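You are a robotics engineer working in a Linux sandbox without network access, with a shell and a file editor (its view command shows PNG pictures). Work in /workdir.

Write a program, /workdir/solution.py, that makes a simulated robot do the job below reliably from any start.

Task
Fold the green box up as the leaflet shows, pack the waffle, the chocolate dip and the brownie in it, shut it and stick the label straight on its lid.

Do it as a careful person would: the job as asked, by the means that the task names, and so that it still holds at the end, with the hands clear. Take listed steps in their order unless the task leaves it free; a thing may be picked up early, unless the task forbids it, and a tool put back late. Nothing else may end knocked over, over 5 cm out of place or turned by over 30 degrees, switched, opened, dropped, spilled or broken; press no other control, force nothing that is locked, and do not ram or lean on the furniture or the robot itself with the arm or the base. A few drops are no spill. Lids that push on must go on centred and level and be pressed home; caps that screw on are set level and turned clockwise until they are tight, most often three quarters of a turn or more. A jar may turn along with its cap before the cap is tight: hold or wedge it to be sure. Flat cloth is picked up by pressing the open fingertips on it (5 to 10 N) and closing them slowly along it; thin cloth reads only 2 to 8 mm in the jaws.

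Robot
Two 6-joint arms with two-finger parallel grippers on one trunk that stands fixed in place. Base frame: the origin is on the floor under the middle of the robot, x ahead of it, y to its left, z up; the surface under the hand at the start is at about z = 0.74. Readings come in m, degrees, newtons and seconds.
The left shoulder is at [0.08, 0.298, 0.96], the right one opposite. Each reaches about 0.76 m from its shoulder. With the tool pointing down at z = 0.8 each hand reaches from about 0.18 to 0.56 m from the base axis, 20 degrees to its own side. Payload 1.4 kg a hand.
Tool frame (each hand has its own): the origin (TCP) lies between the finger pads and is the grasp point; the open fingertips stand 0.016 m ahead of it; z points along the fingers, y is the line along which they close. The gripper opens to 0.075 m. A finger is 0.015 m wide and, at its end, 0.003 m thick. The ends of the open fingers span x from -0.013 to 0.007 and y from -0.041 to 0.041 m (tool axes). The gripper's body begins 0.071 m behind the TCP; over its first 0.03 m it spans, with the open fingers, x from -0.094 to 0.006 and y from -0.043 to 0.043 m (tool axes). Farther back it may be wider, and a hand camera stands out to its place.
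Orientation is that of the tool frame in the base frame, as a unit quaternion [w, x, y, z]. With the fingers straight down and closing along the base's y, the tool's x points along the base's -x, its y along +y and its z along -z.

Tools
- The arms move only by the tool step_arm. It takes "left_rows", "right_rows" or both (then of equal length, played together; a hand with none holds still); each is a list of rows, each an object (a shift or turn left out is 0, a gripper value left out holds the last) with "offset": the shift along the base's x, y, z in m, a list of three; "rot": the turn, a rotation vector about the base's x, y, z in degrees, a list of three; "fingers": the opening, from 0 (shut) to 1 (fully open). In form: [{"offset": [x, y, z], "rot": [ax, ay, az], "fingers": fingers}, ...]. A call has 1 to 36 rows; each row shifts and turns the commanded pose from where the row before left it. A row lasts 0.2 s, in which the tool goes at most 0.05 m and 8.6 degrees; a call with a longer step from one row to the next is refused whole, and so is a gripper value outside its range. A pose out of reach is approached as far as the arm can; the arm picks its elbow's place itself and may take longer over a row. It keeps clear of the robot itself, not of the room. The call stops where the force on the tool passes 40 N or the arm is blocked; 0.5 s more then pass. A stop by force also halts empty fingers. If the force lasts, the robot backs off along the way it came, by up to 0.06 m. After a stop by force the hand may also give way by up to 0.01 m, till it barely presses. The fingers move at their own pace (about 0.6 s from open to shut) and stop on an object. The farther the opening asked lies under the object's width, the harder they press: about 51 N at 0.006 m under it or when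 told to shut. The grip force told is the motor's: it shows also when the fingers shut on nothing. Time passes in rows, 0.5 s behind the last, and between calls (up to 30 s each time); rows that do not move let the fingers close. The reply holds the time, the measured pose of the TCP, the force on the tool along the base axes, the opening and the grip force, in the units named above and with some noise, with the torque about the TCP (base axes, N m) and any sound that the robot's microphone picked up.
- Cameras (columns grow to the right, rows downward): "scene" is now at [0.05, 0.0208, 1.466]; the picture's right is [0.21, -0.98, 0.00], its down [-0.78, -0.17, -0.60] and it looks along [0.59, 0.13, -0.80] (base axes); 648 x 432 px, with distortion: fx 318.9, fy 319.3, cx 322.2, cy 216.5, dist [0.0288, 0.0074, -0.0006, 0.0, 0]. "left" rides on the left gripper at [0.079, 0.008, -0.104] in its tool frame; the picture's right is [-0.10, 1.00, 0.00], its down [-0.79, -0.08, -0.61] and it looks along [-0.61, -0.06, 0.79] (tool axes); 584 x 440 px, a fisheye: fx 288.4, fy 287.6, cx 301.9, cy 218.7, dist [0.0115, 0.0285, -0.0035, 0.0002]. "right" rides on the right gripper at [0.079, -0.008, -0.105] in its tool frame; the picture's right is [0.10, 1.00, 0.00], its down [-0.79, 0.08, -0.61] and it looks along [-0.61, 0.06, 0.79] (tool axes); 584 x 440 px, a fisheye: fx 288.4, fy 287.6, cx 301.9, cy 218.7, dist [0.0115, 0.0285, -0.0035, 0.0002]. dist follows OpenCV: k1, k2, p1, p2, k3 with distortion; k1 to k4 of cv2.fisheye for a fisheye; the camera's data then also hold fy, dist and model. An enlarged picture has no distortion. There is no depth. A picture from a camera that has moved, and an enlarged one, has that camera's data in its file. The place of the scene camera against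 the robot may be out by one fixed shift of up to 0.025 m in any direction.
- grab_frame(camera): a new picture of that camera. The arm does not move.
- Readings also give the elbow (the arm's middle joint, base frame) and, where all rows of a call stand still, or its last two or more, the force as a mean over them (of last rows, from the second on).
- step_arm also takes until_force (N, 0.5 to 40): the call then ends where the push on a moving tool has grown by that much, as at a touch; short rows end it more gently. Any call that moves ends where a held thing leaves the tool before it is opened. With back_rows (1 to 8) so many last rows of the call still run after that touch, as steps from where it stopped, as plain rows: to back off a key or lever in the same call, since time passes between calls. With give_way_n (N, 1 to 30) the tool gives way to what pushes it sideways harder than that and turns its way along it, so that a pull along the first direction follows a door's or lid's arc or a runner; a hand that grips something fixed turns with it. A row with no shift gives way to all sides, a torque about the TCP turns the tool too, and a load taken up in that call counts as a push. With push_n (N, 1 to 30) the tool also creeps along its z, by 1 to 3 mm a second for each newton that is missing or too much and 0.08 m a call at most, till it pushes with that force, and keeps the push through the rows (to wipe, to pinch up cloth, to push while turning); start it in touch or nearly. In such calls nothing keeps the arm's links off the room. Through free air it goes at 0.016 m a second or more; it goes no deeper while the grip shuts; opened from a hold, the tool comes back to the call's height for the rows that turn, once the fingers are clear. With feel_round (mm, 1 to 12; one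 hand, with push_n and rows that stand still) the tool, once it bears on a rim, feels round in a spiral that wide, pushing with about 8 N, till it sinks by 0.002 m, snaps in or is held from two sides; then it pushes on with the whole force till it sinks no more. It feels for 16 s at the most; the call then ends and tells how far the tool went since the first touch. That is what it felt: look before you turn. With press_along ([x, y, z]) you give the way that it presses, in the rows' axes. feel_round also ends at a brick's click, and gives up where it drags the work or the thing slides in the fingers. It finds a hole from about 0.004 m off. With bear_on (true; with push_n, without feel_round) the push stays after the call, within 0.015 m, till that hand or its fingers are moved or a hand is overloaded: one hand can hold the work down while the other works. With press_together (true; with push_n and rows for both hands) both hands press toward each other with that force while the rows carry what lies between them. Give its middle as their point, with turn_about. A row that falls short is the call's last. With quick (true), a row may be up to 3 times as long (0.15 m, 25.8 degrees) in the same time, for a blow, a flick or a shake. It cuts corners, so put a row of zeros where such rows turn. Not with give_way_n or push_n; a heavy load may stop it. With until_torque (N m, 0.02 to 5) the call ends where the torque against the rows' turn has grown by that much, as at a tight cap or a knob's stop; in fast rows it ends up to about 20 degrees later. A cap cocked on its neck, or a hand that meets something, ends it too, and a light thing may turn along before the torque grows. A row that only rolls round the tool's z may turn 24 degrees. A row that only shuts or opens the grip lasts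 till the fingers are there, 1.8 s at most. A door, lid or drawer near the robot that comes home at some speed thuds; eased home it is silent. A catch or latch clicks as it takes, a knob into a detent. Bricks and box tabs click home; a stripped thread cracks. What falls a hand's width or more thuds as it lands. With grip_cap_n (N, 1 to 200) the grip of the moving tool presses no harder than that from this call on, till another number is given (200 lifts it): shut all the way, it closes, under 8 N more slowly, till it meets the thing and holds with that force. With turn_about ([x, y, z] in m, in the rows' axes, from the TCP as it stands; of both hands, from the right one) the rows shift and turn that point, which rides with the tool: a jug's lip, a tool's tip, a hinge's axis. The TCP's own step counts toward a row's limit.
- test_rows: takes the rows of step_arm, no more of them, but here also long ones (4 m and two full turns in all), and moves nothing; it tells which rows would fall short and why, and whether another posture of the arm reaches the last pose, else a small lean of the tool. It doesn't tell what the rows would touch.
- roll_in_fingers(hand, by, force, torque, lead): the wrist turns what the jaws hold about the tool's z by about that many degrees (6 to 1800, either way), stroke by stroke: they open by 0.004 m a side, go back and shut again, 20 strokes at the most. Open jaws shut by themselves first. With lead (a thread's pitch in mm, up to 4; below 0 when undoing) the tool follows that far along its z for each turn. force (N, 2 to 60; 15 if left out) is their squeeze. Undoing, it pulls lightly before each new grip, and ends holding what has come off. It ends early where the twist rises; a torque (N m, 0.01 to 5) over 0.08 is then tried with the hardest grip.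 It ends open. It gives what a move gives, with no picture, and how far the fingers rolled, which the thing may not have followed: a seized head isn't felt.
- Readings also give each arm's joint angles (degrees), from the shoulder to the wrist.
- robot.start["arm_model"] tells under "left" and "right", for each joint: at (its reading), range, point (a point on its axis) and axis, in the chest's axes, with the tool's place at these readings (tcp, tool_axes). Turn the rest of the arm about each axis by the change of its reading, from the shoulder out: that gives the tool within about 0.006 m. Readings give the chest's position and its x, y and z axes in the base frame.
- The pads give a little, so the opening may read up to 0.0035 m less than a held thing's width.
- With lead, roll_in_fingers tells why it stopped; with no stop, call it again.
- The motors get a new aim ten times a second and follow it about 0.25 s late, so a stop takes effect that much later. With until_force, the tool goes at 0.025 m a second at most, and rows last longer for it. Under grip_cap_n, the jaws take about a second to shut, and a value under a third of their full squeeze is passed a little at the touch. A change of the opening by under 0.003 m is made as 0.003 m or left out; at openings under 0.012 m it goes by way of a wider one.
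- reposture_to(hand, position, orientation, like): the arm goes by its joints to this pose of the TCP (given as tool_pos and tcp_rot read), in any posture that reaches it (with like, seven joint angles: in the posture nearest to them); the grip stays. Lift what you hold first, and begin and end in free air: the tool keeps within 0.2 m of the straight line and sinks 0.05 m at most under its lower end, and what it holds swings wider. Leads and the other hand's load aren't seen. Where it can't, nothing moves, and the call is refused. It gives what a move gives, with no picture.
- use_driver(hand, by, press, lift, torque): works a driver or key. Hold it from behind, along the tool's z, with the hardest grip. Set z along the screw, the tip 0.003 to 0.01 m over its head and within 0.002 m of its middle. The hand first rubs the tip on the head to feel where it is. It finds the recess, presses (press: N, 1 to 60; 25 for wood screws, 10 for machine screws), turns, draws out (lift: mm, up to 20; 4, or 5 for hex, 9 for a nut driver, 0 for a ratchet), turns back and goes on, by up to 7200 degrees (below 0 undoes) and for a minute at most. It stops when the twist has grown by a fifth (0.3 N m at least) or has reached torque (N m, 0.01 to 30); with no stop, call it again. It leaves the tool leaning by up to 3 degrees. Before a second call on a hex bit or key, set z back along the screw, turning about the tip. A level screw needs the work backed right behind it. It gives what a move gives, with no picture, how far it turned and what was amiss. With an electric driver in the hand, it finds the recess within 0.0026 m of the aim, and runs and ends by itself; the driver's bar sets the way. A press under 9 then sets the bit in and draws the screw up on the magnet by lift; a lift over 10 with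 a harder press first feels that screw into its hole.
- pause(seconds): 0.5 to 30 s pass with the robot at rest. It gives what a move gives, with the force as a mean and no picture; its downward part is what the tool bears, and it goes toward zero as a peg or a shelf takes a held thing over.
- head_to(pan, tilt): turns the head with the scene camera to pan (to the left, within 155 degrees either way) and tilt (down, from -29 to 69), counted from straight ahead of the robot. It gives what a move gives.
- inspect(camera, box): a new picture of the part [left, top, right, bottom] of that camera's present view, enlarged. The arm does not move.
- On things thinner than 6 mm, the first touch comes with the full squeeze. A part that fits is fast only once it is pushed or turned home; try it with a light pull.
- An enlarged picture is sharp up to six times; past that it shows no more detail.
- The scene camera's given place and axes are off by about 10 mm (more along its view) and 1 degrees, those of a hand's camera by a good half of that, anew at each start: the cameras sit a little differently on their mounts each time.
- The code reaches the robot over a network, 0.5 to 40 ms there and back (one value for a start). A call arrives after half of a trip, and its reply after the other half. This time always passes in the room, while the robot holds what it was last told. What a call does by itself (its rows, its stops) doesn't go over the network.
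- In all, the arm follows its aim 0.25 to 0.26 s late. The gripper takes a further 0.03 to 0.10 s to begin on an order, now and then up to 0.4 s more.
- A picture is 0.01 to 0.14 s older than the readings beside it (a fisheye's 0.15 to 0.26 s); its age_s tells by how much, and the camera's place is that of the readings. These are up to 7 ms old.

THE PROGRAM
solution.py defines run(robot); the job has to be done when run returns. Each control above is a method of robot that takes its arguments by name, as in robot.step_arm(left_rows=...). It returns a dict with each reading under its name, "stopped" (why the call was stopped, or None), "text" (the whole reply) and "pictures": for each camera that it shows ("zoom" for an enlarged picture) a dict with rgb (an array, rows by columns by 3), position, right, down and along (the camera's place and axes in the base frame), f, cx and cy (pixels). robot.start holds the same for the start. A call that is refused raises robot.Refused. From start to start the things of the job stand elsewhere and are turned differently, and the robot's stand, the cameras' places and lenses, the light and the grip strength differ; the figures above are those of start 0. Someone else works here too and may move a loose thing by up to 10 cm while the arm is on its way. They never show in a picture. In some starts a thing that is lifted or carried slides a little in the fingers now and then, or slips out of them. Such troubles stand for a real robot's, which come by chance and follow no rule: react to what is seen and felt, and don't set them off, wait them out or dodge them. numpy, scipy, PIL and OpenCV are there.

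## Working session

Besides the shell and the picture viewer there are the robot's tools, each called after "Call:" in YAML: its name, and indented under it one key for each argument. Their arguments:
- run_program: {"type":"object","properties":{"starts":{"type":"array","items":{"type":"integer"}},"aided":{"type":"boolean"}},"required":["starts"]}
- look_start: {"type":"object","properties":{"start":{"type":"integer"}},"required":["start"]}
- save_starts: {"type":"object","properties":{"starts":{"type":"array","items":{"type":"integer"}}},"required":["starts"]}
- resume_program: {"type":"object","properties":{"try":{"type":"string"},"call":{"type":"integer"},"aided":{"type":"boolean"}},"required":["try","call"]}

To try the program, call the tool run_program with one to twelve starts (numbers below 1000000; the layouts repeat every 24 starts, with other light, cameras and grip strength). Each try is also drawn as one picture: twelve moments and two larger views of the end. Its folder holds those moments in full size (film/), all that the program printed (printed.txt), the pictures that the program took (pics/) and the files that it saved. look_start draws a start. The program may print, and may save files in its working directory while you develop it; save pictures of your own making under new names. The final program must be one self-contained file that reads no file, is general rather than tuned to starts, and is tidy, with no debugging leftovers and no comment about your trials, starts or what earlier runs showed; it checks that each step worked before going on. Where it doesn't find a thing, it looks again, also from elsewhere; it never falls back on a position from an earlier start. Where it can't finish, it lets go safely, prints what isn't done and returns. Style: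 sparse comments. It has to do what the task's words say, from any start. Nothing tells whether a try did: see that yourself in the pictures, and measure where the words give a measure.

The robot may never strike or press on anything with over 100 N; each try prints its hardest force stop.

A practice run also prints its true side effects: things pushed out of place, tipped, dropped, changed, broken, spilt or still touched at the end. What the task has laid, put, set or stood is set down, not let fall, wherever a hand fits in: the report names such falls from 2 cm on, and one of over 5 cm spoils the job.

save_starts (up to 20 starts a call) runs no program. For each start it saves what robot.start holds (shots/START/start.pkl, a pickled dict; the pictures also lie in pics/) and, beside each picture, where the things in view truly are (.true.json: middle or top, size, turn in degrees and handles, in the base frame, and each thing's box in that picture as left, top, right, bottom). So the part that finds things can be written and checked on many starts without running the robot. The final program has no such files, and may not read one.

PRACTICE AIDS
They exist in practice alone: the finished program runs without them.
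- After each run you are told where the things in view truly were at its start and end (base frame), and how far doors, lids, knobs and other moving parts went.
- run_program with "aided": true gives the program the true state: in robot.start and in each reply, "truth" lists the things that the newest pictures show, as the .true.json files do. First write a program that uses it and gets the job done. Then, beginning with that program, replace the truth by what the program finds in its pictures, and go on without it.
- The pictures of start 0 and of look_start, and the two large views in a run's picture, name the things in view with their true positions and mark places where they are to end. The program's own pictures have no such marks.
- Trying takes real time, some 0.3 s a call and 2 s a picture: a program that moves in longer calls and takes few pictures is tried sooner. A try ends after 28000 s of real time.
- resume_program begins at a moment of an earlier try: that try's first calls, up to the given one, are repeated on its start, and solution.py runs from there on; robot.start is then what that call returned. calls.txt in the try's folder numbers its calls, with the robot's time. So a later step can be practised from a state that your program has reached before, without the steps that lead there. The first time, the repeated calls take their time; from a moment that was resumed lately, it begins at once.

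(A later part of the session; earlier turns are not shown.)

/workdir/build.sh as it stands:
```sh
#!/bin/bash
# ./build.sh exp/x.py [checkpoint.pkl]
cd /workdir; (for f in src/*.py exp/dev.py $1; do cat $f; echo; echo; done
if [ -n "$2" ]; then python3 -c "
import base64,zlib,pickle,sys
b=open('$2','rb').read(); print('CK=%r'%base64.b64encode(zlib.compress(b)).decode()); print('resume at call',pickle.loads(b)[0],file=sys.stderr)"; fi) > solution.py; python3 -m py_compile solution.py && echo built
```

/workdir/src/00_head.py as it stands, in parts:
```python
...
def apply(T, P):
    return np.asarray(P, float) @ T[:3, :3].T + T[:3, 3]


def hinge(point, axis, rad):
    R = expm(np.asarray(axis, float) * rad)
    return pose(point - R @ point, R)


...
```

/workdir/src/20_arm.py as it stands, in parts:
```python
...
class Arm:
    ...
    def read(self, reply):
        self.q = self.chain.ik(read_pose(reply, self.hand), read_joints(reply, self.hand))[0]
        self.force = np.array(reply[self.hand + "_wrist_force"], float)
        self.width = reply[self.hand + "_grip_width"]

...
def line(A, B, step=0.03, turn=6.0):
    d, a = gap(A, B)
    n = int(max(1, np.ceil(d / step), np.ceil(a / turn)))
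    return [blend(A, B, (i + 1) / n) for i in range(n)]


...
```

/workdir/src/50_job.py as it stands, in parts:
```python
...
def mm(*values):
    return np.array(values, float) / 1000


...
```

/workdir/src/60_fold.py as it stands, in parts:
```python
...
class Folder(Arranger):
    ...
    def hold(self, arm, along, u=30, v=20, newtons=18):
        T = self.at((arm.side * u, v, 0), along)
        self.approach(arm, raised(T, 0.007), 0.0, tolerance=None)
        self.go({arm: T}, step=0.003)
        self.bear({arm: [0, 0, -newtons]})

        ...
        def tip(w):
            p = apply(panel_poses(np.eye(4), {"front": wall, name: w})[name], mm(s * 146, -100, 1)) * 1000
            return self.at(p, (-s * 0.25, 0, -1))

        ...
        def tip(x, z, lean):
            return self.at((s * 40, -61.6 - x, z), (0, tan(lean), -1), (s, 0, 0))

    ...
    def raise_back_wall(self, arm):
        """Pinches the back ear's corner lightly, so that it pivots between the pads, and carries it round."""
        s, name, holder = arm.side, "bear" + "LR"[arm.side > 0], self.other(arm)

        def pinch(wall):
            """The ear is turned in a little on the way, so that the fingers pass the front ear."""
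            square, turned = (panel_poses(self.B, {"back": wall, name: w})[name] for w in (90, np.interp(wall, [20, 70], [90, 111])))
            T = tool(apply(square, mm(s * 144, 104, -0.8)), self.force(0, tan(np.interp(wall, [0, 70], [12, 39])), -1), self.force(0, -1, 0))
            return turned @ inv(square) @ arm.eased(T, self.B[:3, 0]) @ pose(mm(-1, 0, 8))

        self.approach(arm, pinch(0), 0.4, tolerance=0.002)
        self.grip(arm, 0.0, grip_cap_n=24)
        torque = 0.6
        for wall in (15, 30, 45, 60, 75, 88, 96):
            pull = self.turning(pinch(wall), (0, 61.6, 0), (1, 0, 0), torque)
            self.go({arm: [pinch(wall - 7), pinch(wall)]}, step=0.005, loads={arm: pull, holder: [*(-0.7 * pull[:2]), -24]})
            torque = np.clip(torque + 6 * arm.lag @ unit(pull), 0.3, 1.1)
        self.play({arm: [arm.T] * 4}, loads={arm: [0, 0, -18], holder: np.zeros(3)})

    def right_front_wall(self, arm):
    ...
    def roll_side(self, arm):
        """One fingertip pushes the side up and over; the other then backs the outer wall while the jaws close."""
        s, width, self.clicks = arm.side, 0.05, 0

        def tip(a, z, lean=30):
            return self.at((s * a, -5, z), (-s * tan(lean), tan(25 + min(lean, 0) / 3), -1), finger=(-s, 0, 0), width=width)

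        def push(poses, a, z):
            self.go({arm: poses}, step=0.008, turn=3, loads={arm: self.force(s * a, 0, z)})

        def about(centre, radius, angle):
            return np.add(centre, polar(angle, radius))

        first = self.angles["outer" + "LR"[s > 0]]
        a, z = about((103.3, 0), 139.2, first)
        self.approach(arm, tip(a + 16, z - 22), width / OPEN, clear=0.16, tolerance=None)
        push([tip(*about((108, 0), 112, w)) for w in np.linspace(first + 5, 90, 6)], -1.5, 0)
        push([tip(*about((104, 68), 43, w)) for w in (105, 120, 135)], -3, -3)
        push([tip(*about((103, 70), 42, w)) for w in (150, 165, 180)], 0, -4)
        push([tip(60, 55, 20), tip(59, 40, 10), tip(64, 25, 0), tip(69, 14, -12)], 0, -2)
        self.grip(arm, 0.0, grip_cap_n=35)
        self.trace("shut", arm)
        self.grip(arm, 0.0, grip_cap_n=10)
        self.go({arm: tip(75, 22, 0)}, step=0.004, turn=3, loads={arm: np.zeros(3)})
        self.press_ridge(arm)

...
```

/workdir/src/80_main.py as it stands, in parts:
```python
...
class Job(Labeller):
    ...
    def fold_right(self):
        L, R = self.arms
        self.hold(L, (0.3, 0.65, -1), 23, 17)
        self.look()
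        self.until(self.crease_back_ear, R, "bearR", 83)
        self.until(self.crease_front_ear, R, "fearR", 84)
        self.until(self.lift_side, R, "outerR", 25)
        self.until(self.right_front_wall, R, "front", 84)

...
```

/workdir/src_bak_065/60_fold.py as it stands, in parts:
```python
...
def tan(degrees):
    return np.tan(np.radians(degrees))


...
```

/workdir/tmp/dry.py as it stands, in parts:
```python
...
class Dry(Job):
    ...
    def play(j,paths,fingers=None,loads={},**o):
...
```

```bash
cd /workdir && cat src/70_lid.py src/75_label.py exp/aid.py exp/dev.py; cat tmp/t7.py tmp/dry.py
```

```text
# ---------------------------------------------------------------- shutting the lid

class Shutter(Folder):
    def hold_side(self, arm):
        T = self.at((arm.side * 99.5, -22, 45), (0, tan(42), -1))
        self.approach(arm, T, 0.42, clear=0.1)
        self.grip(arm, 0.0, grip_cap_n=35)
        self.play({arm: [arm.T] * 4}, loads={arm: [0, 0, -16]})

    def swing_wing(self, arm):
        """Pinches a wing and turns it about its crease, which puts no load on the lid's hinge."""
        s, name = arm.side, "wing" + "LR"[arm.side > 0]

        def pinch(w):
            return self.on_panel(name, {**self.angles, name: w}, (s * 121, 196, -0.8), (-s * tan(55), -1, 0), (s, 0, 0))

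        first = self.angles[name]
        self.approach(arm, pinch(first) @ pose(mm(0, 0, -50)), 0.45, clear=0.19, tolerance=None)
        self.go({arm: pinch(first)}, step=0.012, tolerance=0.002)
        self.grip(arm, 0.0, grip_cap_n=35)
        self.trace("pinched", arm)
        self.go({arm: [pinch(w) for w in np.linspace(first, 105, 8)[1:]]}, turn=5)
        self.trace("swung", arm)
        self.go({arm: [pinch(w) for w in (90, 75, 60)]})
        self.grip(arm, 0.45, grip_cap_n=200)
        self.go({arm: arm.goal @ pose(mm(0, 0, -55))})

    def squeeze_wing(self, arm):
        """One finger pushes the wing past square; the jaws then press it flat on the lid."""
        s, holder, width = arm.side, self.other(arm), 0.068
        hold = holder.load.copy()
        lid = dict(self.angles)

        def jaws(u, ahead=-4):
            return self.on_panel("lid", lid, (s * u, 196, ahead), (-s * tan(55), -1, 0), (s, 0, 0))

        self.approach(arm, jaws(150), width / OPEN, clear=0.19, tolerance=0.002)
        for u, newtons in ((105, 1.5), (68, 2.5)):
            push = self.force(-s * newtons, 0, 0)
            self.go({arm: jaws(u)}, step=0.008, loads={arm: push, holder: hold - 0.5 * push})
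        self.trace("past", arm)
        self.go({arm: jaws(66, 4)}, step=0.004, loads={arm: np.zeros(3), holder: hold})
        self.grip(arm, 0.012 / OPEN, grip_cap_n=200)
        self.trace("squeezed", arm)
        self.grip(arm, 1.0)
        self.go({arm: [jaws(66, 32), jaws(150, 32)]}, step=0.012)

    def turn_box(self, arm, goal):
        """Slides the box to `goal` by the wall that this hand holds."""
        held = inv(self.B) @ arm.T
        self.play({arm: [arm.T] * 2}, loads={arm: [0, 0, -3]})
        self.go({arm: [B @ held for B in line(self.B, goal, 0.012, 5)]}, tolerance=0.003)
        self.B = arm.T @ inv(held)

    def swing_tuck(self, arm):
        def pinch(w):
            return self.on_panel("tuck", {**self.angles, "tuck": w}, (arm.side * 50, 286, -0.8), (-arm.side * tan(50), -1, 0), (arm.side, 0, 0))

        first = self.angles["tuck"]
        self.approach(arm, pinch(first) @ pose(mm(0, 0, -55)), 0.45, clear=0.2, tolerance=None)
        self.go({arm: pinch(first)}, step=0.012, tolerance=0.002)
        self.grip(arm, 0.0, grip_cap_n=35)
        self.trace("pinched", arm)
        self.go({arm: [pinch(w) for w in np.linspace(first, 83, 8)[1:]]}, turn=5, loads={arm: self.force(0, 1, -2)})
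        self.bear({arm: self.force(0, -0.5, -3)}, 2)
        self.trace("swung", arm)

    def astride(self, arm, lid, depth, roll, width, off=0):
        """Jaws across the lid's end, the rear fingertip on the lid; roll tips the hand back from the lid's plane."""
        s = arm.side
        hand = rx(-roll) @ np.array([[-s * tan(35), -1, 0], [s, 0, 0]]).T
        T = self.on_panel("lid", {**self.angles, "lid": lid}, (s * 20, 249.1 - depth, -CARD * 1000 - off), *hand.T)
        return T @ pose([0, width / 2 * np.sign(T[:3, 1] @ self.force(0, -1, -0.5)), 0])

    def clasp_lid(self, arm):
        """Takes the bent tuck flap over from the other hand and squeezes it against the lid."""
        other, width = self.other(arm), 0.053
        lid = np.degrees((61.6 - 37 - 1000 * apply(inv(self.B) @ other.T, TIP)[1]) / 119.4)
        self.approach(arm, self.astride(arm, lid, -15, 0, width, 7), width / OPEN, clear=0.25, tolerance=0.002)
        self.go({arm: self.astride(arm, lid, -3, 0, width, 7)}, step=0.004)
        self.go({arm: self.astride(arm, lid, 4, 0, width, 6)}, step=0.004, loads={arm: [0, 0, -4], other: np.zeros(3)})
        self.grip(other, 0.4, grip_cap_n=200)
        self.go({other: other.goal @ pose(mm(0, 0, -45))})
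        self.trace("handed", arm)
        self.go({arm: self.astride(arm, lid, 15, 0, width)}, step=0.004, loads={arm: [0, 0, -2]})
        for width in (0.045, 0.036):
            self.play({arm: [self.astride(arm, lid, 15, 0, width)] * 2}, width / OPEN)
        self.trace("clasped", arm)

    def lower_lid(self, arm):
        """Swings the clasped lid down, then rolls the hand over the rear fingertip so that the flap opens inside the box."""
        width = 0.036
        for lid, newtons in ((15, 3.5), (30, 4), (45, 2.5), (66, 2)):
            self.go({arm: self.astride(arm, lid, 15, 0, width)}, turn=4, loads={arm: [0, 0, -newtons]})
            self.trace("lid %d" % lid, arm)
        for lid, roll, wider, newtons in ((69, 20, 0.04, 3), (72, 42, 0.046, 4), (77, 70, 0.05, 5), (88, 88, 0.04, 7)):
            path = line(arm.goal, self.astride(arm, lid, 20, roll, wider), 0.005, 4)
            self.play({arm: path}, np.linspace(width, wider, len(path) + 1)[1:] / OPEN, {arm: [0, 0, -newtons]})
            width = wider
            self.trace("roll %d" % lid, arm)
        self.let_go(arm, 0.06)

    def press_lid(self, arm):
        def tip(lid):
            return self.at(self.spot("lid", (arm.side * 30, 228, -1.6), lid=lid, back=90), (-arm.side * 0.3, 0.15, -1))

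        first = min(self.angles["lid"], 88)
        self.approach(arm, raised(tip(first), 0.008), 0.0, clear=0.16, tolerance=0.002)
        self.go({arm: [tip(lid) for lid in np.linspace(first, 91, 4)]}, step=0.005, loads={arm: [0, 0, -2]})
        self.bear({arm: [0, 0, -12]})
        self.trace("pressed", arm)
        self.let_go(arm, 0.06)
# ---------------------------------------------------------------- the label
# The label's frame lies in its middle, with y from the free end toward the feeder.

LABEL = mm(60, 90, 0)
LID_TOP = 0.068
STICK_AT = pose([0.02, 0, LID_TOP])
FINGER_BACKS = np.array([(x, s * (3 + b / 4), 16 - b) for s in (-1, 1) for b in range(0, 88, 6) for x in (7, -1 - 0.9 * b)]
                        + [(x, s * 43, z) for s in (-1, 1) for x in range(-94, 7, 20) for z in (-71, -101)]) / 1000


def nip(style, v, z):
    """Jaws across the label's faces: tilted about its width by one angle, and turned in that plane by the other."""
    tilt, turn, side = style
    along = rx(-tilt) @ rz(turn) @ [0, 1, 0]
    return tool(mm(turn / 6, v, z), along, side * np.cross(rx(-tilt)[:, 2], along))


def laying_height(style):
    """How near the lid the fingertips can come before another part of the hand meets the box, in mm."""
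    P = apply(STICK_AT @ nip(style, -26, 0), FINGER_BACKS)
    over = (np.abs(P[:, 0]) < 0.11) & (np.abs(P[:, 1]) < 0.068)
    return max(20, 1000 * (LID_TOP - P[over, 2].min()) + 4)


class Labeller(Shutter):
    def label_plan(self, B):
        """An arm, and a pinch that it can make both at the feeder and on the lid of a box at B; None if there is none."""
        def room(arm, style):
            low, take = laying_height(style), self.label @ nip(style, -33, 2)
            poses = [take, take @ pose(mm(0, 0, -30)), self.label @ nip(style, -10, 75)]
            poses += [B @ STICK_AT @ nip(style, *p) for p in ((-12, 70), (-26, low), (-55, low + 8))]
            least = 12
            for T in poses:
                least = min(least, arm.comfort(T)[1])
                if least < -4:
                    return -1000
            return least - 0.6 * low - 0.7 * abs(style[0] - 38)

        styles = [(tilt, turn, side) for tilt in (35, 42, 50, 60) for turn in range(-75, 61, 15) for side in (1, -1)]
        rating, arm, style = max(((room(arm, style), arm, style) for arm in self.arms for style in styles), key=lambda r: r[0])
        return (arm, style) if rating > -500 else None

    def peel_label(self, arm, style):
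        self.approach(arm, self.label @ nip(style, -33, 2) @ pose(mm(0, 0, -30)), 0.35, clear=0.12, tolerance=0.003)
        before = self.label
        if not self.look_at_label(arm) or gap(before, self.label)[0] > 0.01:
            return False
        self.go({arm: self.label @ nip(style, -33, 2)}, step=0.006, tolerance=0.001)
        self.grip(arm, 0.0, grip_cap_n=20)
        return self.go({arm: [self.label @ nip(style, v, z) for v, z in ((-31, 12), (-26, 25), (-18, 45), (-10, 75))]}, step=0.006)

    def lay_label(self, arm, style):
        """Touches the far end down, unrolls the label toward the front and draws the fingers off its end."""
        low, F = laying_height(style), self.B @ STICK_AT
        free = 0.078 * np.array(polar(style[0] + 5, 1000))

        def tip(z):
            return F @ nip(style, np.interp(z, [10, free[1] - 10, free[1]], [-33, 38 - free[0], 45 - free[0]]), z)

        self.approach(arm, tip(free[1] + 12), None, clear=0.12, tolerance=0.001)
        self.trace("over", arm)
        self.go({arm: [tip(z) for z in np.linspace(free[1], low, 6)]}, step=0.004)
        self.trace("laid", arm)
        self.play({arm: [raised(tip(low), 0.003)] * 3}, 0.13, grip_cap_n=200)
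        self.go({arm: F @ nip(style, -58, low + 8)}, step=0.004)
        self.trace("off", arm)
        self.go({arm: raised(arm.goal, 0.05)})

    def rub_label(self):
        arm = self.right
        for u, v in ((0, 30), (0, 0), (-15, -33), (15, -33)):
            T = self.label @ tool(mm(u, v, 0), (-0.3, 0.15, -1), (0, -1, 0))
            self.approach(arm, raised(T, 0.004), 0.0, clear=LID_TOP + 0.03, tolerance=None)
            self.go({arm: T}, step=0.004, loads={arm: [0, 0, -3]})
            self.bear({arm: [0, 0, -7]}, 3)
            self.let_go(arm, 0.025)
EDGE=[.22,.21,.29,.2,.29,.29,.2,.29,.27,.3,.21,.27,.32,.36,.25,.26,.25,.28,.27,.3,.27,.37,.26,.29]
LAY=[(.43,.09),(.41,.06),(.40,-.06),(.32,0),(.47,-.07),(.42,.04),(.46,.21),(.42,.12),(.39,-.04),(.40,-.03),(.47,.07),(.45,-.02),(.42,-.10),(.55,.03),(.50,-.05),(.46,-.04),(.48,.03),(.48,-.02),(.40,.07),(.46,-.08),(.41,.04),(.44,-.03),(.46,-.01),(.54,-.01)]
STEPS='calibrate survey choose_place arrange fold_left fold_right lock_sides pack_food fold_wings shut_lid stick_label'.split()
TALL=[[-200,-160,0],[200,-160,0],[-190,130,260],[190,130,260]]
def things_line():
    return ' '.join('%s%s,%.0f,t%s'%(k[0],np.round(np.array(t['centre'])*1000).astype(int).tolist(),t['yaw'],t['tilt']) for k,t in Dev.truth.items() if k in ('waffle','brownie','chocolate dip','label'))
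def record(j,view,tag):
    Dev.k=getattr(Dev,'k',0)+1
    d=dict(tag=tag,rgb=cv2.imencode('.png',view.rgb)[1],view={k:getattr(view,k) for k in ('T','f','c','model','dist','size')},B=j.B,angles=dict(j.angles),truth=Dev.truth,known=dict(Dev.known),call=Dev.n,toff=j.toff,arms=[(a.T,a.width,a.chain.frames(a.q)[1]) for a in j.arms],before=getattr(j,'before',None))
    pickle.dump(d,open('v%03d_%03d.pkl'%(Dev.n,Dev.k),'wb'))
class Aided(Job):
    def trace(j,tag='',arm=None):
        note(tag,things_line() if tag.split(' ')[0] in 'gripped set pushed touch pulled over laid off'.split() else truth_line(),arm_line(j,[arm]) if arm else '')
    def trace_route(j,arm,n,spare,rooms):
        if n or spare<0: note('route',arm.hand,'via',n,'spare %.0f'%(spare*1000),'least %.0f'%(rooms.min()*1000))
    def mark(j,name): ckpt(j,name)
    def sync(j):
        for n in CREASES: j.angles.setdefault(n,0.0)
        j.before=(j.B,dict(j.angles))
        if not hasattr(j,'toff'):
            j.toff=j.B@inv(true_B()); note('toff',j.toff[:3,3]*1000)
            j.table_front=EDGE[int(np.argmin(np.linalg.norm(np.array(LAY)-Dev.truth['green box']['centre'][:2],axis=1)))]; j.table_left=0.58
        if 'green box' in Dev.truth: j.B=j.toff@true_B()
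        for k,n in NAMES.items():
            if k in Dev.known: j.angles[n]=Dev.known[k]['now']
        for s_,side,c in ((-1,'left','L'),(1,'right','R')):
            if side+' outer wall' not in Dev.truth:
                for k,r in ((' wall top',0.068),(' inner wall',0.0748)):
                    if side+k in Dev.truth:
                        x,y,z=apply(inv(j.B)@j.toff,Dev.truth[side+k]['pivot']); j.angles['outer'+c]=np.degrees(np.arctan2(z+0.0008,s_*x-0.1033)); break
    def look(j,*creases):
        P=np.concatenate([apply(T,PANELS[n][3]) for n,T in panel_poses(j.B,j.angles).items()]+[apply(j.B,mm(*TALL)*[1,1,0.6])])
        v=j.zoom(P,8); j.sync(); record(j,v,'look '+' '.join(creases)); note('look',*creases,np.round(j.B[:2,3]*1000),'%.0f'%yaw_of(j.B),' '.join('%s=%.0f%s'%(SHORT[k],j.angles[n],'' if k in Dev.truth else '?') for k,n in NAMES.items() if abs(j.angles[n])>0.6)); Dev.last=v
    look_flat=look
    def things(j):
        for k in FOOD:
            if k in Dev.truth:
                t=Dev.truth[k]; F=j.toff@pose([*t['centre'][:2],TABLE],rz(t['yaw'])); F[2,3]=TABLE
                if k in j.food and abs(wrap(yaw_of(F)-yaw_of(j.food[k])))>90: F=F@pose(R=rz(180))
                j.food[k]=F
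                if distance(j.B,mm(200,120),F[None,:3,3])[0]<0 and j.angles['outerL']>80: j.food.pop(k)
        if 'label' in Dev.truth: t=Dev.truth['label']; j.label=j.toff@pose(t['centre'],rz(t['yaw']))
        if 'label feeder' in Dev.truth: t=Dev.truth['label feeder']; j.feeder=j.toff@pose([*t['centre'][:2],TABLE],rz(t['yaw']))
    def survey(j):
        if not hasattr(j,'food'): j.food={}
        v=j.scene(); j.sync(); j.things(); record(j,v,'survey'); note('survey',things_line())
    def look_closely(j,name):
        v=j.hand_view(j.left); j.things(); record(j,v,'close '+name); return True
    def look_at_label(j,arm):
        v=j.hand_view(arm); j.things(); record(j,v,'close label'); return True
def experiment(j):
    j.attempt=0
    try:
        for name in STEPS[STEPS.index(globals().get('FROM','calibrate')):STEPS.index(globals().get('TO','stick_label'))+1]:
            note('==',name); getattr(j,name)(); ckpt(j,name)
    except Trouble as e: note('TROUBLE',e,traceback.format_exc().splitlines()[-7::2][:3])
    snap(j,'end',TALL,arms=[])
import pickle, base64, os, traceback, time, zlib
np.set_printoptions(linewidth=200, suppress=True, precision=1)
LOG = open('log.txt', 'w')
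def note(*a):
    print('[%d]' % Dev.n, *[np.round(x, 2) if isinstance(x, (float, np.floating, np.ndarray)) else x for x in a], file=LOG, flush=True)
def moved(r):
    new={t['name'].replace('green box ', ''): t for t in r.get('truth',[])}
    return ' '.join('%s=%.0f'%(SHORT[k],t['now']) for k,t in new.items() if k in SHORT and k in Dev.truth and abs(t['now']-Dev.truth[k]['now'])>0.7)
class Dev:
    n = 0
    moves = []
    job = None
    truth = {}
    known = {}
    def __init__(self, robot): self.r = robot; self.start = robot.start; self.Refused = robot.Refused
    def __getattr__(self, name):
        def call(**k):
            Dev.n += 1
            r = getattr(self.r, name)(**k)
            if r.get('stopped'): note('STOPPED', r['stopped'])
            extra = [l for l in r['text'].splitlines() if not l.startswith(('t:', 'left_', 'right_', 'chest', 'head pan', 'left joints', 'right joints', 'stops so far', 'stopped in'))]
            if name == 'step_arm' and extra: note('TEXT', extra)
            if name == 'step_arm' and Dev.job is not None:
                for a in Dev.job.arms:
                    if a.hand + '_rows' in k: Dev.moves.append((a.hand, a.told.copy(), read_pose(r, a.hand), read_joints(r, a.hand), r[a.hand + '_wrist_force'], r[a.hand + '_ft_torque'], a.aim.copy(), a.way.copy(), Dev.n, a.goal.copy(), a.strain.copy(), r[a.hand + '_grip_width'], moved(r)))
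            if 'truth' in r: Dev.truth = {t['name'].replace('green box ', ''): t for t in r['truth']}; Dev.known.update({k: dict(t, call=Dev.n) for k, t in Dev.truth.items()})
            return r
        return call
def ckpt(job, name):
    r = job.robot; job.robot = None; job.reply = None
    w = job.wide; keep = {k: w.__dict__.pop(k) for k in ('rgb', 'smooth', 'light', 'green', 'greenness') if k in w.__dict__}
    d = dict(job.__dict__); d['arms'] = [dict(a.__dict__, chain=a.chain.__dict__) for a in job.arms]; d.pop('left'); d.pop('right'); d['wide'] = dict(w.__dict__)
    pickle.dump((Dev.n, d), open('ck_%s.pkl' % name, 'wb')); job.robot = r; w.__dict__.update(keep)
    note('CKPT', name, 'call', Dev.n)
def restore(cls, robot, blob):
    Dev.n, d = pickle.loads(blob)
    job = cls.__new__(cls); job.__dict__.update(d); job.robot = robot; job.clicks = 0
    def mk(c, dd):
        o = c.__new__(c); o.__dict__.update(dd); return o
    job.arms = [mk(Arm, dict(dict(load=np.zeros(3), strain=np.zeros(6), contact=TIP), **dict(a, chain=mk(Chain, a['chain'])))) for a in d['arms']]; job.left, job.right = job.arms; job.wide = mk(View, d['wide'])
    return job
SHORT = {'front wall': 'F', 'back wall': 'B', 'lid': 'lid', 'tuck flap': 'tuck'}
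for s_ in ('left', 'right'):
    for a_, b_ in (('front ear', 'fe'), ('back ear', 'be'), ('outer wall', 'o'), ('wall top', 't'), ('inner wall', 'i'), ('lid wing', 'w')): SHORT[s_ + ' ' + a_] = b_ + s_[0].upper()
SHOW = []
def truth_line():
    t = Dev.truth
    if 'green box' not in t: return ''
    b = t['green box']
    return 'box %s %.0f tilt %s | ' % (b['centre'], b['yaw'], b['tilt']) + ' '.join('%s=%.0f' % (SHORT[k], t[k]['now']) for k in SHORT if k in t and abs(t[k]['now'])>0.5 and (SHORT[k] in SHOW or not SHOW))
def arm_line(job, arms=None):
    return ' '.join('%s tip %s err %s F %s w%.0f' % (a.hand[0], np.round(apply(inv(job.B) @ a.T, TIP) * 1000, 1), np.round(job.B[:3, :3].T @ (apply(a.T, TIP) - apply(a.goal, TIP)) * 1000, 1), np.round(job.B[:3, :3].T @ a.force), a.width * 1000) for a in (job.arms if arms is None else arms))
SNAPS = []
def snap(job, name, pts=None, cam=None, arms=None):
    if cam: v = job.hand_view(cam)
    else: v = job.zoom(apply(job.B, (np.array([[-200, -130, 0], [200, -130, 0], [-200, 150, 150], [200, 150, 150]]) if pts is None else np.array(pts)) / 1000))
    im = cv2.resize(v.rgb[:, :, ::-1], (648, 436)); im = (255 * (im / 255.) ** 0.7).astype(np.uint8)
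    cv2.putText(im, name, (5, 20), 0, 0.7, (0, 255, 255), 2); SNAPS.append(im)
    note(name, truth_line(), arm_line(job, arms))
    return v
def sheet():
    for k in range(0, len(SNAPS), 9):
        ims = SNAPS[k:k + 9]; ims = ims + [np.zeros_like(ims[0])] * (-len(ims) % 3)
        g = np.vstack([np.hstack(ims[i:i + 3]) for i in range(0, len(ims), 3)])
        cv2.imwrite('sheet%d.jpg' % (k // 9), cv2.resize(g, None, fx=0.8, fy=0.8, interpolation=cv2.INTER_AREA))
def run(robot):
    robot = Dev(robot); cls = globals().get('Aided', Job)
    try:
        job = restore(cls, robot, zlib.decompress(base64.b64decode(CK))) if 'CK' in globals() else cls(robot)
        Dev.job = job
        experiment(job)
    except Exception:
        note(traceback.format_exc())
    try: ckpt(job, 'end')
    except Exception: pass
    sheet(); pickle.dump(Dev.moves, open('moves.pkl', 'wb'))
def closeup(job, arm, name, point, half=22):
    v = View(job.robot.start['pictures'][arm.hand]) if False else None
    if not hasattr(job, 'fish'):
        w = job.hand_view(arm); job.fish = dict(f=w.f, c=w.c, model=w.model, dist=w.dist)
    w = View.__new__(View); w.__dict__.update(job.fish)
    p = w.project(np.array([point]), arm.mount)[0]
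    r = job.robot.inspect(camera=arm.hand, box=[int(p[0] - half * 1.5), int(p[1] - half), int(p[0] + half * 1.5), int(p[1] + half)])
    im = cv2.resize(np.asarray(r['pictures']['zoom']['rgb'])[:, :, ::-1], (648, 436)); im = (255 * (im / 255.) ** 0.6).astype(np.uint8)
    cv2.putText(im, name, (5, 20), 0, 0.7, (0, 255, 255), 2); SNAPS.append(im)
NAMES = {'front wall': 'front', 'back wall': 'back', 'lid': 'lid', 'tuck flap': 'tuck'}
for s_, c_ in (('left', 'L'), ('right', 'R')):
    for a_, b_ in (('front ear', 'fear'), ('back ear', 'bear'), ('outer wall', 'outer'), ('wall top', 'top'), ('inner wall', 'inner'), ('lid wing', 'wing')): NAMES[s_ + ' ' + a_] = b_ + c_
def true_B():
    t = Dev.truth; b = t['green box']
    P, Q = [(0, 0)], [b['centre'][:2]]
    for k, p in (('front wall', (0, -61.6)), ('back wall', (0, 61.6)), ('left outer wall', (-103.3, 0)), ('right outer wall', (103.3, 0))):
        if k in t: P.append(p); Q.append(t[k]['pivot'][:2])
    P, Q = np.array(P) / 1000, np.array(Q)
    f = least_squares(lambda x: np.r_[((P @ rz(x[2])[:2, :2].T + x[:2] - Q) * 1000).ravel(), wrap(x[2] - b['yaw'])], [*b['centre'][:2], b['yaw']]).x
    return pose([f[0], f[1], TABLE + CARD], rz(f[2]))
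def tlook(j, tag='', arms=None, pic=None):
    """dev: pose and angles from the truth"""
    if pic is None: j.scene()
    else: snap(j, tag, pic, arms=arms or [])
    if not hasattr(j, 'toff'): j.toff = j.B @ inv(true_B()); note('toff', j.toff[:3, 3] * 1000)
    if 'green box' in Dev.truth: j.B = j.toff @ true_B()
    for k, n in NAMES.items():
        if k in Dev.truth: j.angles[n] = Dev.truth[k]['now']
    if pic is None: note(tag, truth_line(), arm_line(j, arms) if arms else '')
exec(open('/workdir/tmp/dry.py').read())
for y in (.05,.15):
    j=fresh(.422,y); L,R=j.arms; j.angles.update(bearL=92,bearR=92,fearL=91,fearR=91,front=88,outerL=33,outerR=33,topL=20,topR=20); j.warn=3
    j.do('hold',L,(0.3,0.65,-1),23,17)
    j.do('raise_back_wall',R,back=90); j.go({L: L.goal @ pose([0, 0, -0.12])}); j.do('park',[L],check=('x',)); j.hwarn=4; j.do('roll_side',L)
    j.do('release',R,.25,.07); j.do('park',[R],check=('x',)); j.do('roll_side',R)
exec(open('/workdir/tmp/off.py').read())
def note(*a): pass
OWN=[n for n in PANELS for _ in FACES[n]]
class Dry(Job):
    hull=(99,)
    def trace(j,*a): pass
    def mark(j,*a): pass
    def trace_route(j,arm,n,spare,rooms):
        if n or spare<0: print('     route',arm.hand,'via',n,'spare %.0f'%(spare*1000),'least %.0f'%(rooms.min()*1000))
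    def send(j,commands,**o):
        for arm,c in commands.items():
            arm.told=c[-1][0]; arm.q=arm.aim.copy()
            if c[-1][1] is not None: arm.fingers=c[-1][1]; arm.width=c[-1][1]*OPEN
        j.rows+=len(c); return True
    def settle(j,*a,**k): pass
    def play(j,paths,fingers=None,loads={},**o):
        n=max(map(len,paths.values())); qs={a:a.aim for a in j.arms}; tree=cKDTree(box_points(j.B,j.angles))
        for k in range(n):
            for a,p in paths.items():
                T=p[min(k,len(p)-1)]; q,c=a.comfort(T,qs[a]); qs[a]=q
                lim=np.degrees(np.minimum(q-a.chain.low,a.chain.high-q)); _,miss=a.solve(T,q)
                if lim.min()<j.lim[0]: j.lim=(round(lim.min()),a.hand[0],int(lim.argmin()+1),round(miss*1000,1))
                j.body=min(j.body,round(body_gap(a,q)))
                if k%2==0:
                    c_,r_=a.hull(q); d_,i_=tree.query(c_); d_=(d_-r_)*1000; d_[10:18]=99
                    if d_.min()<getattr(j,'hwarn',-99): print('     hull',round(d_.min()),int(d_.argmin()),OWN[i_[d_.argmin()]],'row',j.rows,k,np.round(apply(inv(j.B)@T,TIP)*1000))
                    if d_.min()<j.hull[0]: j.hull=(round(d_.min()),a.hand[0],int(d_.argmin()),OWN[i_[d_.argmin()]])
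                if j.check and k%2==0:
                    for w in clearance(T,a.width/2,j.B,j.angles,3,j.check).split(', '):
                        if w: j.hits.add(a.hand[0]+':'+w.split(' ')[0])
            g=round(arms_gap(j.left,qs[j.left],j.right,qs[j.right])); j.between=min(j.between,g)
            if g<getattr(j,'warn',-99): print('     gap',g,'row',j.rows,k,n,[np.round(apply(inv(j.B)@p[min(k,len(p)-1)],TIP)*1000) for p in paths.values()],which(j,qs))
        return Rig.play(j,paths,fingers,loads,**o)
    def do(j,name,*args,check=None,**after):
        j.rows,j.lim,j.body,j.between,j.check,j.hits=0,(99,),99,99,check,set()
        j.hull=(99,)
        try: getattr(j,name)(*args); e=''
        except Trouble as t: e=str(t)
        print('  %-20s rows %3d lim %s body %d arms %d hull %s %s %s'%(name,j.rows,j.lim,j.body,j.between,j.hull,e,' '.join(sorted(j.hits)))); j.angles.update(after)
def fresh(x,y,ck='runs/069_start4/ck_arrange.pkl'):
    j=restore(Dry,None,open(ck,'rb').read()); j.B=pose([x,y,TABLE+CARD],rz(-90)); j.attempt=0; j.angles={n:0.0 for n in CREASES}
    j.rows,j.lim,j.body,j.between,j.check,j.hits=0,(99,),99,99,None,set(); j.park(); return j
ERECT=dict(front=90,back=90,**{k+s:v for s in 'LR' for k,v in dict(fear=90,bear=90,outer=90,top=80,inner=100).items()})
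def fold(j):
    L,R=j.arms
    j.do('hold',R,(-0.55,0,-1)); j.do('crease_back_ear',L,bearL=92); j.do('park',[L]); j.do('lift_front_ear',L,fearL=12); j.do('park',[L])
    j.do('lift_front_wall',L,front=24,fearL=29); j.do('park',[L]); j.do('flatten_front_ear',L,front=17,fearL=10); j.do('park',[L])
    j.do('overbend_front_wall',L,front=84,fearL=-37,fearR=-37); j.do('park',[L]); j.do('crease_front_ear',L,fearL=91,front=81); j.do('park',[L])
    j.do('lift_side',L,outerL=33,topL=17); j.do('park',[L]); j.do('let_go',R); j.do('park',[R]); j.do('hold',L,(0.3,0.65,-1),23,17)
    j.do('crease_back_ear',R,bearR=92); j.do('park',[R]); j.do('crease_front_ear',R,fearR=91,front=66); j.do('park',[R]); j.do('lift_side',R,outerR=33,topR=17); j.do('park',[R])
    j.do('right_front_wall',R,front=86); j.do('park',[R]); j.do('raise_back_wall',R,back=89); j.go({L: L.goal @ pose([0, 0, -0.12])}); j.do('park',[L],check=('x',)); j.do('roll_side',L)
    j.do('release',R,.25,.07); j.do('park',[R],check=('x',)); j.do('roll_side',R)
def lid(j):
    L,R=j.arms; j.angles.update(ERECT); X=('x',)
    j.do('hold_side',L); j.do('swing_wing',R,wingR=55); j.do('park',[R],check=X); j.do('squeeze_wing',R,wingR=88); j.do('park',[R],check=X); j.do('release',L); j.do('park',[L],check=X)
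    j.do('hold_side',R); j.do('swing_wing',L,wingL=55); j.do('park',[L],check=X); j.do('squeeze_wing',L,wingL=88); j.do('park',[L],check=X)
    j.do('swing_tuck',L,tuck=83); j.do('release',R); j.do('clasp_lid',R); j.do('park',[L],check=X); j.do('lower_lid',R,lid=90); j.do('park',[R],check=X); j.do('press_lid',R)

def which(j,qs):
    r=np.array([17,5,15,16,8,14,31,10,34,46,51])[GRP]
    D=np.linalg.norm(spheres(j.left,qs[j.left])[:,None]-spheres(j.right,qs[j.right])[None],axis=-1)*1000-r[:,None]-r[None]
    return np.unravel_index(D.argmin(),D.shape)
```

```bash
cd /workdir && python3 - <<'E'
import re
p='src/60_fold.py'; s=open(p).read()
s=s.replace("tan(25 + min(lean, 0) / 3)","tan(np.interp(lean, [-12, 20], [32, 25]))")
open(p,'w').write(s)
E
python3 tmp/t7.py 2>&1 | cut -c1-200 | head -70
```

```text
  hold                 rows  28 lim (8, 'l', 4, np.float64(0.0)) body 61 arms 99 hull (13, 'l', 5, 'fearL')  
     gap -2 row 40 0 4 [array([89., 48., 51.])] (np.int64(12), np.int64(12))
     gap -8 row 40 1 4 [array([88., 44., 49.])] (np.int64(12), np.int64(12))
     gap -8 row 40 2 4 [array([88., 41., 48.])] (np.int64(12), np.int64(12))
     gap -8 row 40 3 4 [array([88., 38., 46.])] (np.int64(12), np.int64(12))
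     gap -7 row 44 0 4 [array([87., 35., 45.])] (np.int64(12), np.int64(12))
     gap -4 row 44 1 4 [array([87., 33., 43.])] (np.int64(12), np.int64(12))
     gap -2 row 44 2 4 [array([87., 30., 41.])] (np.int64(12), np.int64(12))
     gap 1 row 44 3 4 [array([87., 27., 38.])] (np.int64(12), np.int64(12))
     gap 2 row 48 0 3 [array([87., 26., 38.])] (np.int64(12), np.int64(12))
  raise_back_wall      rows  55 lim (8, 'r', 4, np.float64(0.0)) body 81 arms -8 hull (18, 'r', 8, 'front')  
  park                 rows  12 lim (8, 'l', 4, np.float64(0.0)) body 45 arms 30 hull (80, 'l', 0, 'tuck')  
     hull 3 20 tuck row 48 6 [-84.  -5.  38.]
     hull 4 20 tuck row 48 8 [-85.  -5.  33.]
     gap -4 row 48 14 17 [array([-92.,  -5.,  21.])] (np.int64(12), np.int64(12))
     gap -11 row 48 15 17 [array([-93.,  -5.,  20.])] (np.int64(12), np.int64(12))
     gap -17 row 48 16 17 [array([-93.,  -5.,  19.])] (np.int64(12), np.int64(12))
     gap -8 row 71 0 5 [array([-95.,  -5.,  20.])] (np.int64(12), np.int64(12))
     gap 1 row 71 1 5 [array([-96.,  -5.,  20.])] (np.int64(12), np.int64(12))
  roll_side            rows 104 lim (8, 'l', 4, np.float64(0.0)) body 97 arms -17 hull (3, 'l', 20, 'tuck')  
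  release              rows   8 lim (54, 'r', 5, np.float64(0.0)) body 89 arms 32 hull (15, 'r', 1, 'lid')  
  park                 rows  15 lim (8, 'r', 4, np.float64(0.0)) body 47 arms 49 hull (59, 'r', 1, 'tuck')  
  roll_side            rows 106 lim (8, 'r', 4, np.float64(0.0)) body 81 arms 24 hull (8, 'r', 5, 'front')  
  hold                 rows  26 lim (8, 'l', 4, np.float64(0.0)) body 72 arms 99 hull (12, 'l', 5, 'fearL')  
     gap 1 row 43 0 4 [array([89., 48., 51.])] (np.int64(12), np.int64(12))
     gap -5 row 43 1 4 [array([88., 44., 49.])] (np.int64(12), np.int64(12))
     gap -5 row 43 2 4 [array([88., 41., 48.])] (np.int64(12), np.int64(12))
     gap -5 row 43 3 4 [array([88., 38., 46.])] (np.int64(12), np.int64(12))
     gap -3 row 47 0 4 [array([87., 35., 45.])] (np.int64(12), np.int64(12))
     gap 0 row 47 1 4 [array([87., 33., 43.])] (np.int64(12), np.int64(12))
  raise_back_wall      rows  58 lim (8, 'r', 4, np.float64(0.0)) body 69 arms -5 hull (20, 'r', 8, 'front')  
  park                 rows  10 lim (8, 'l', 4, np.float64(0.0)) body 55 arms 25 hull (80, 'l', 0, 'tuck')  
     hull 2 20 tuck row 48 8 [-85.  -5.  33.]
     hull 1 20 tuck row 48 10 [-88.  -5.  28.]
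     gap 2 row 48 14 17 [array([-92.,  -5.,  21.])] (np.int64(12), np.int64(12))
     gap -5 row 48 15 17 [array([-93.,  -5.,  20.])] (np.int64(12), np.int64(12))
     gap -12 row 48 16 17 [array([-93.,  -5.,  19.])] (np.int64(12), np.int64(12))
     gap -3 row 71 0 5 [array([-95.,  -5.,  20.])] (np.int64(12), np.int64(12))
     hull 4 20 tuck row 71 4 [-100.   -5.   22.]
     hull 2 4 front row 84 2 [-100.   11.   10.]
     hull 2 4 front row 84 4 [-100.   11.   10.]
     hull 2 4 front row 89 0 [-100.   11.   10.]
     hull 2 4 front row 89 2 [-100.   11.   10.]
     hull 2 4 front row 92 0 [-100.   11.   10.]
     hull 2 4 front row 92 2 [-100.   11.   10.]
     hull 2 4 front row 95 0 [-100.   11.   10.]
     hull 2 4 front row 95 2 [-100.   11.   10.]
  roll_side            rows 104 lim (8, 'l', 4, np.float64(0.0)) body 90 arms -12 hull (1, 'l', 20, 'tuck')  
  release              rows   8 lim (37, 'r', 4, np.float64(0.0)) body 88 arms 38 hull (16, 'r', 1, 'lid')  
  park                 rows  17 lim (8, 'r', 4, np.float64(0.0)) body 47 arms 61 hull (59, 'r', 1, 'tuck')  
  roll_side            rows 108 lim (8, 'r', 4, np.float64(0.0)) body 68 arms 29 hull (9, 'r', 5, 'front')  
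```

```bash
cd /workdir && python3 - <<'E'
p='src/60_fold.py'; s=open(p).read()
s=s.replace("np.interp(wall, [20, 70], [90, 111])","np.interp(wall, [25, 80], [90, 110])")
s=s.replace("""        self.play({arm: [arm.T] * 4}, loads={arm: [0, 0, -18], holder: np.zeros(3)})
""","""        back = hinge(apply(self.B, mm(s * 100, 61.6, 0)), (0, 0, s), np.radians(8))
        self.play({arm: [arm.T] * 2 + line(arm.T, back @ arm.T, turn=3)}, loads={arm: [0, 0, -18], holder: np.zeros(3)})
""")
s=s.replace("tan(np.interp(lean, [-12, 20], [32, 25]))","tan(np.interp(lean, [-10, 20], [31, 25]))").replace("tip(69, 14, -12)","tip(69, 14, -10)")
open(p,'w').write(s)
p='src/80_main.py'; s=open(p).read()
s=s.replace("self.hold(L, (0.3, 0.65, -1), 23, 17)","self.hold(L, (0.36, 0.65, -1), 23, 17)")
open(p,'w').write(s)
E
sed -i 's/(0.3,0.65,-1)/(0.36,0.65,-1)/' tmp/t7.py tmp/dry.py; python3 tmp/t7.py 2>&1 | cut -c1-200 | head -70
```

```text
  hold                 rows  28 lim (8, 'l', 4, np.float64(0.0)) body 61 arms 99 hull (8, 'l', 5, 'fearL')  
  raise_back_wall      rows  56 lim (8, 'r', 4, np.float64(0.0)) body 81 arms 8 hull (21, 'r', 8, 'front')  
  park                 rows  12 lim (8, 'l', 4, np.float64(0.0)) body 46 arms 48 hull (79, 'l', 0, 'tuck')  
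     hull 3 20 tuck row 48 6 [-84.  -5.  38.]
     hull 3 20 tuck row 48 8 [-85.  -5.  33.]
  roll_side            rows 102 lim (8, 'l', 4, np.float64(0.0)) body 96 arms 9 hull (3, 'l', 20, 'tuck')  
  release              rows   9 lim (58, 'r', 5, np.float64(0.0)) body 81 arms 52 hull (20, 'r', 1, 'lid')  
  park                 rows  14 lim (8, 'r', 4, np.float64(0.0)) body 45 arms 70 hull (65, 'r', 1, 'tuck')  
  roll_side            rows 104 lim (8, 'r', 4, np.float64(0.0)) body 81 arms 31 hull (8, 'r', 5, 'front')  
  hold                 rows  26 lim (8, 'l', 4, np.float64(0.0)) body 72 arms 99 hull (7, 'l', 5, 'fearL')  
  raise_back_wall      rows  59 lim (8, 'r', 4, np.float64(0.0)) body 69 arms 13 hull (22, 'r', 8, 'front')  
  park                 rows  10 lim (8, 'l', 4, np.float64(0.0)) body 57 arms 44 hull (79, 'l', 0, 'tuck')  
     hull 2 20 tuck row 48 8 [-85.  -5.  33.]
     hull 0 20 tuck row 48 10 [-88.  -5.  28.]
     hull 4 20 tuck row 48 12 [-90.  -5.  23.]
     hull 4 20 tuck row 70 2 [-98.  -5.  21.]
     hull 2 4 front row 82 2 [-100.   11.   10.]
     hull 2 4 front row 82 4 [-100.   11.   10.]
     hull 2 4 front row 87 0 [-100.   11.   10.]
     hull 2 4 front row 87 2 [-100.   11.   10.]
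     hull 2 4 front row 90 0 [-100.   11.   10.]
     hull 2 4 front row 90 2 [-100.   11.   10.]
     hull 2 4 front row 93 0 [-100.   11.   10.]
     hull 2 4 front row 93 2 [-100.   11.   10.]
  roll_side            rows 102 lim (8, 'l', 4, np.float64(0.0)) body 90 arms 14 hull (0, 'l', 20, 'tuck')  
  release              rows   8 lim (51, 'r', 4, np.float64(0.0)) body 80 arms 58 hull (21, 'r', 1, 'lid')  
  park                 rows  17 lim (8, 'r', 4, np.float64(0.0)) body 43 arms 81 hull (65, 'r', 1, 'tuck')  
  roll_side            rows 106 lim (8, 'r', 4, np.float64(0.0)) body 68 arms 36 hull (9, 'r', 5, 'front')  
```

```bash
cd /workdir && ./build.sh exp/aid.py
```

```text
built
```

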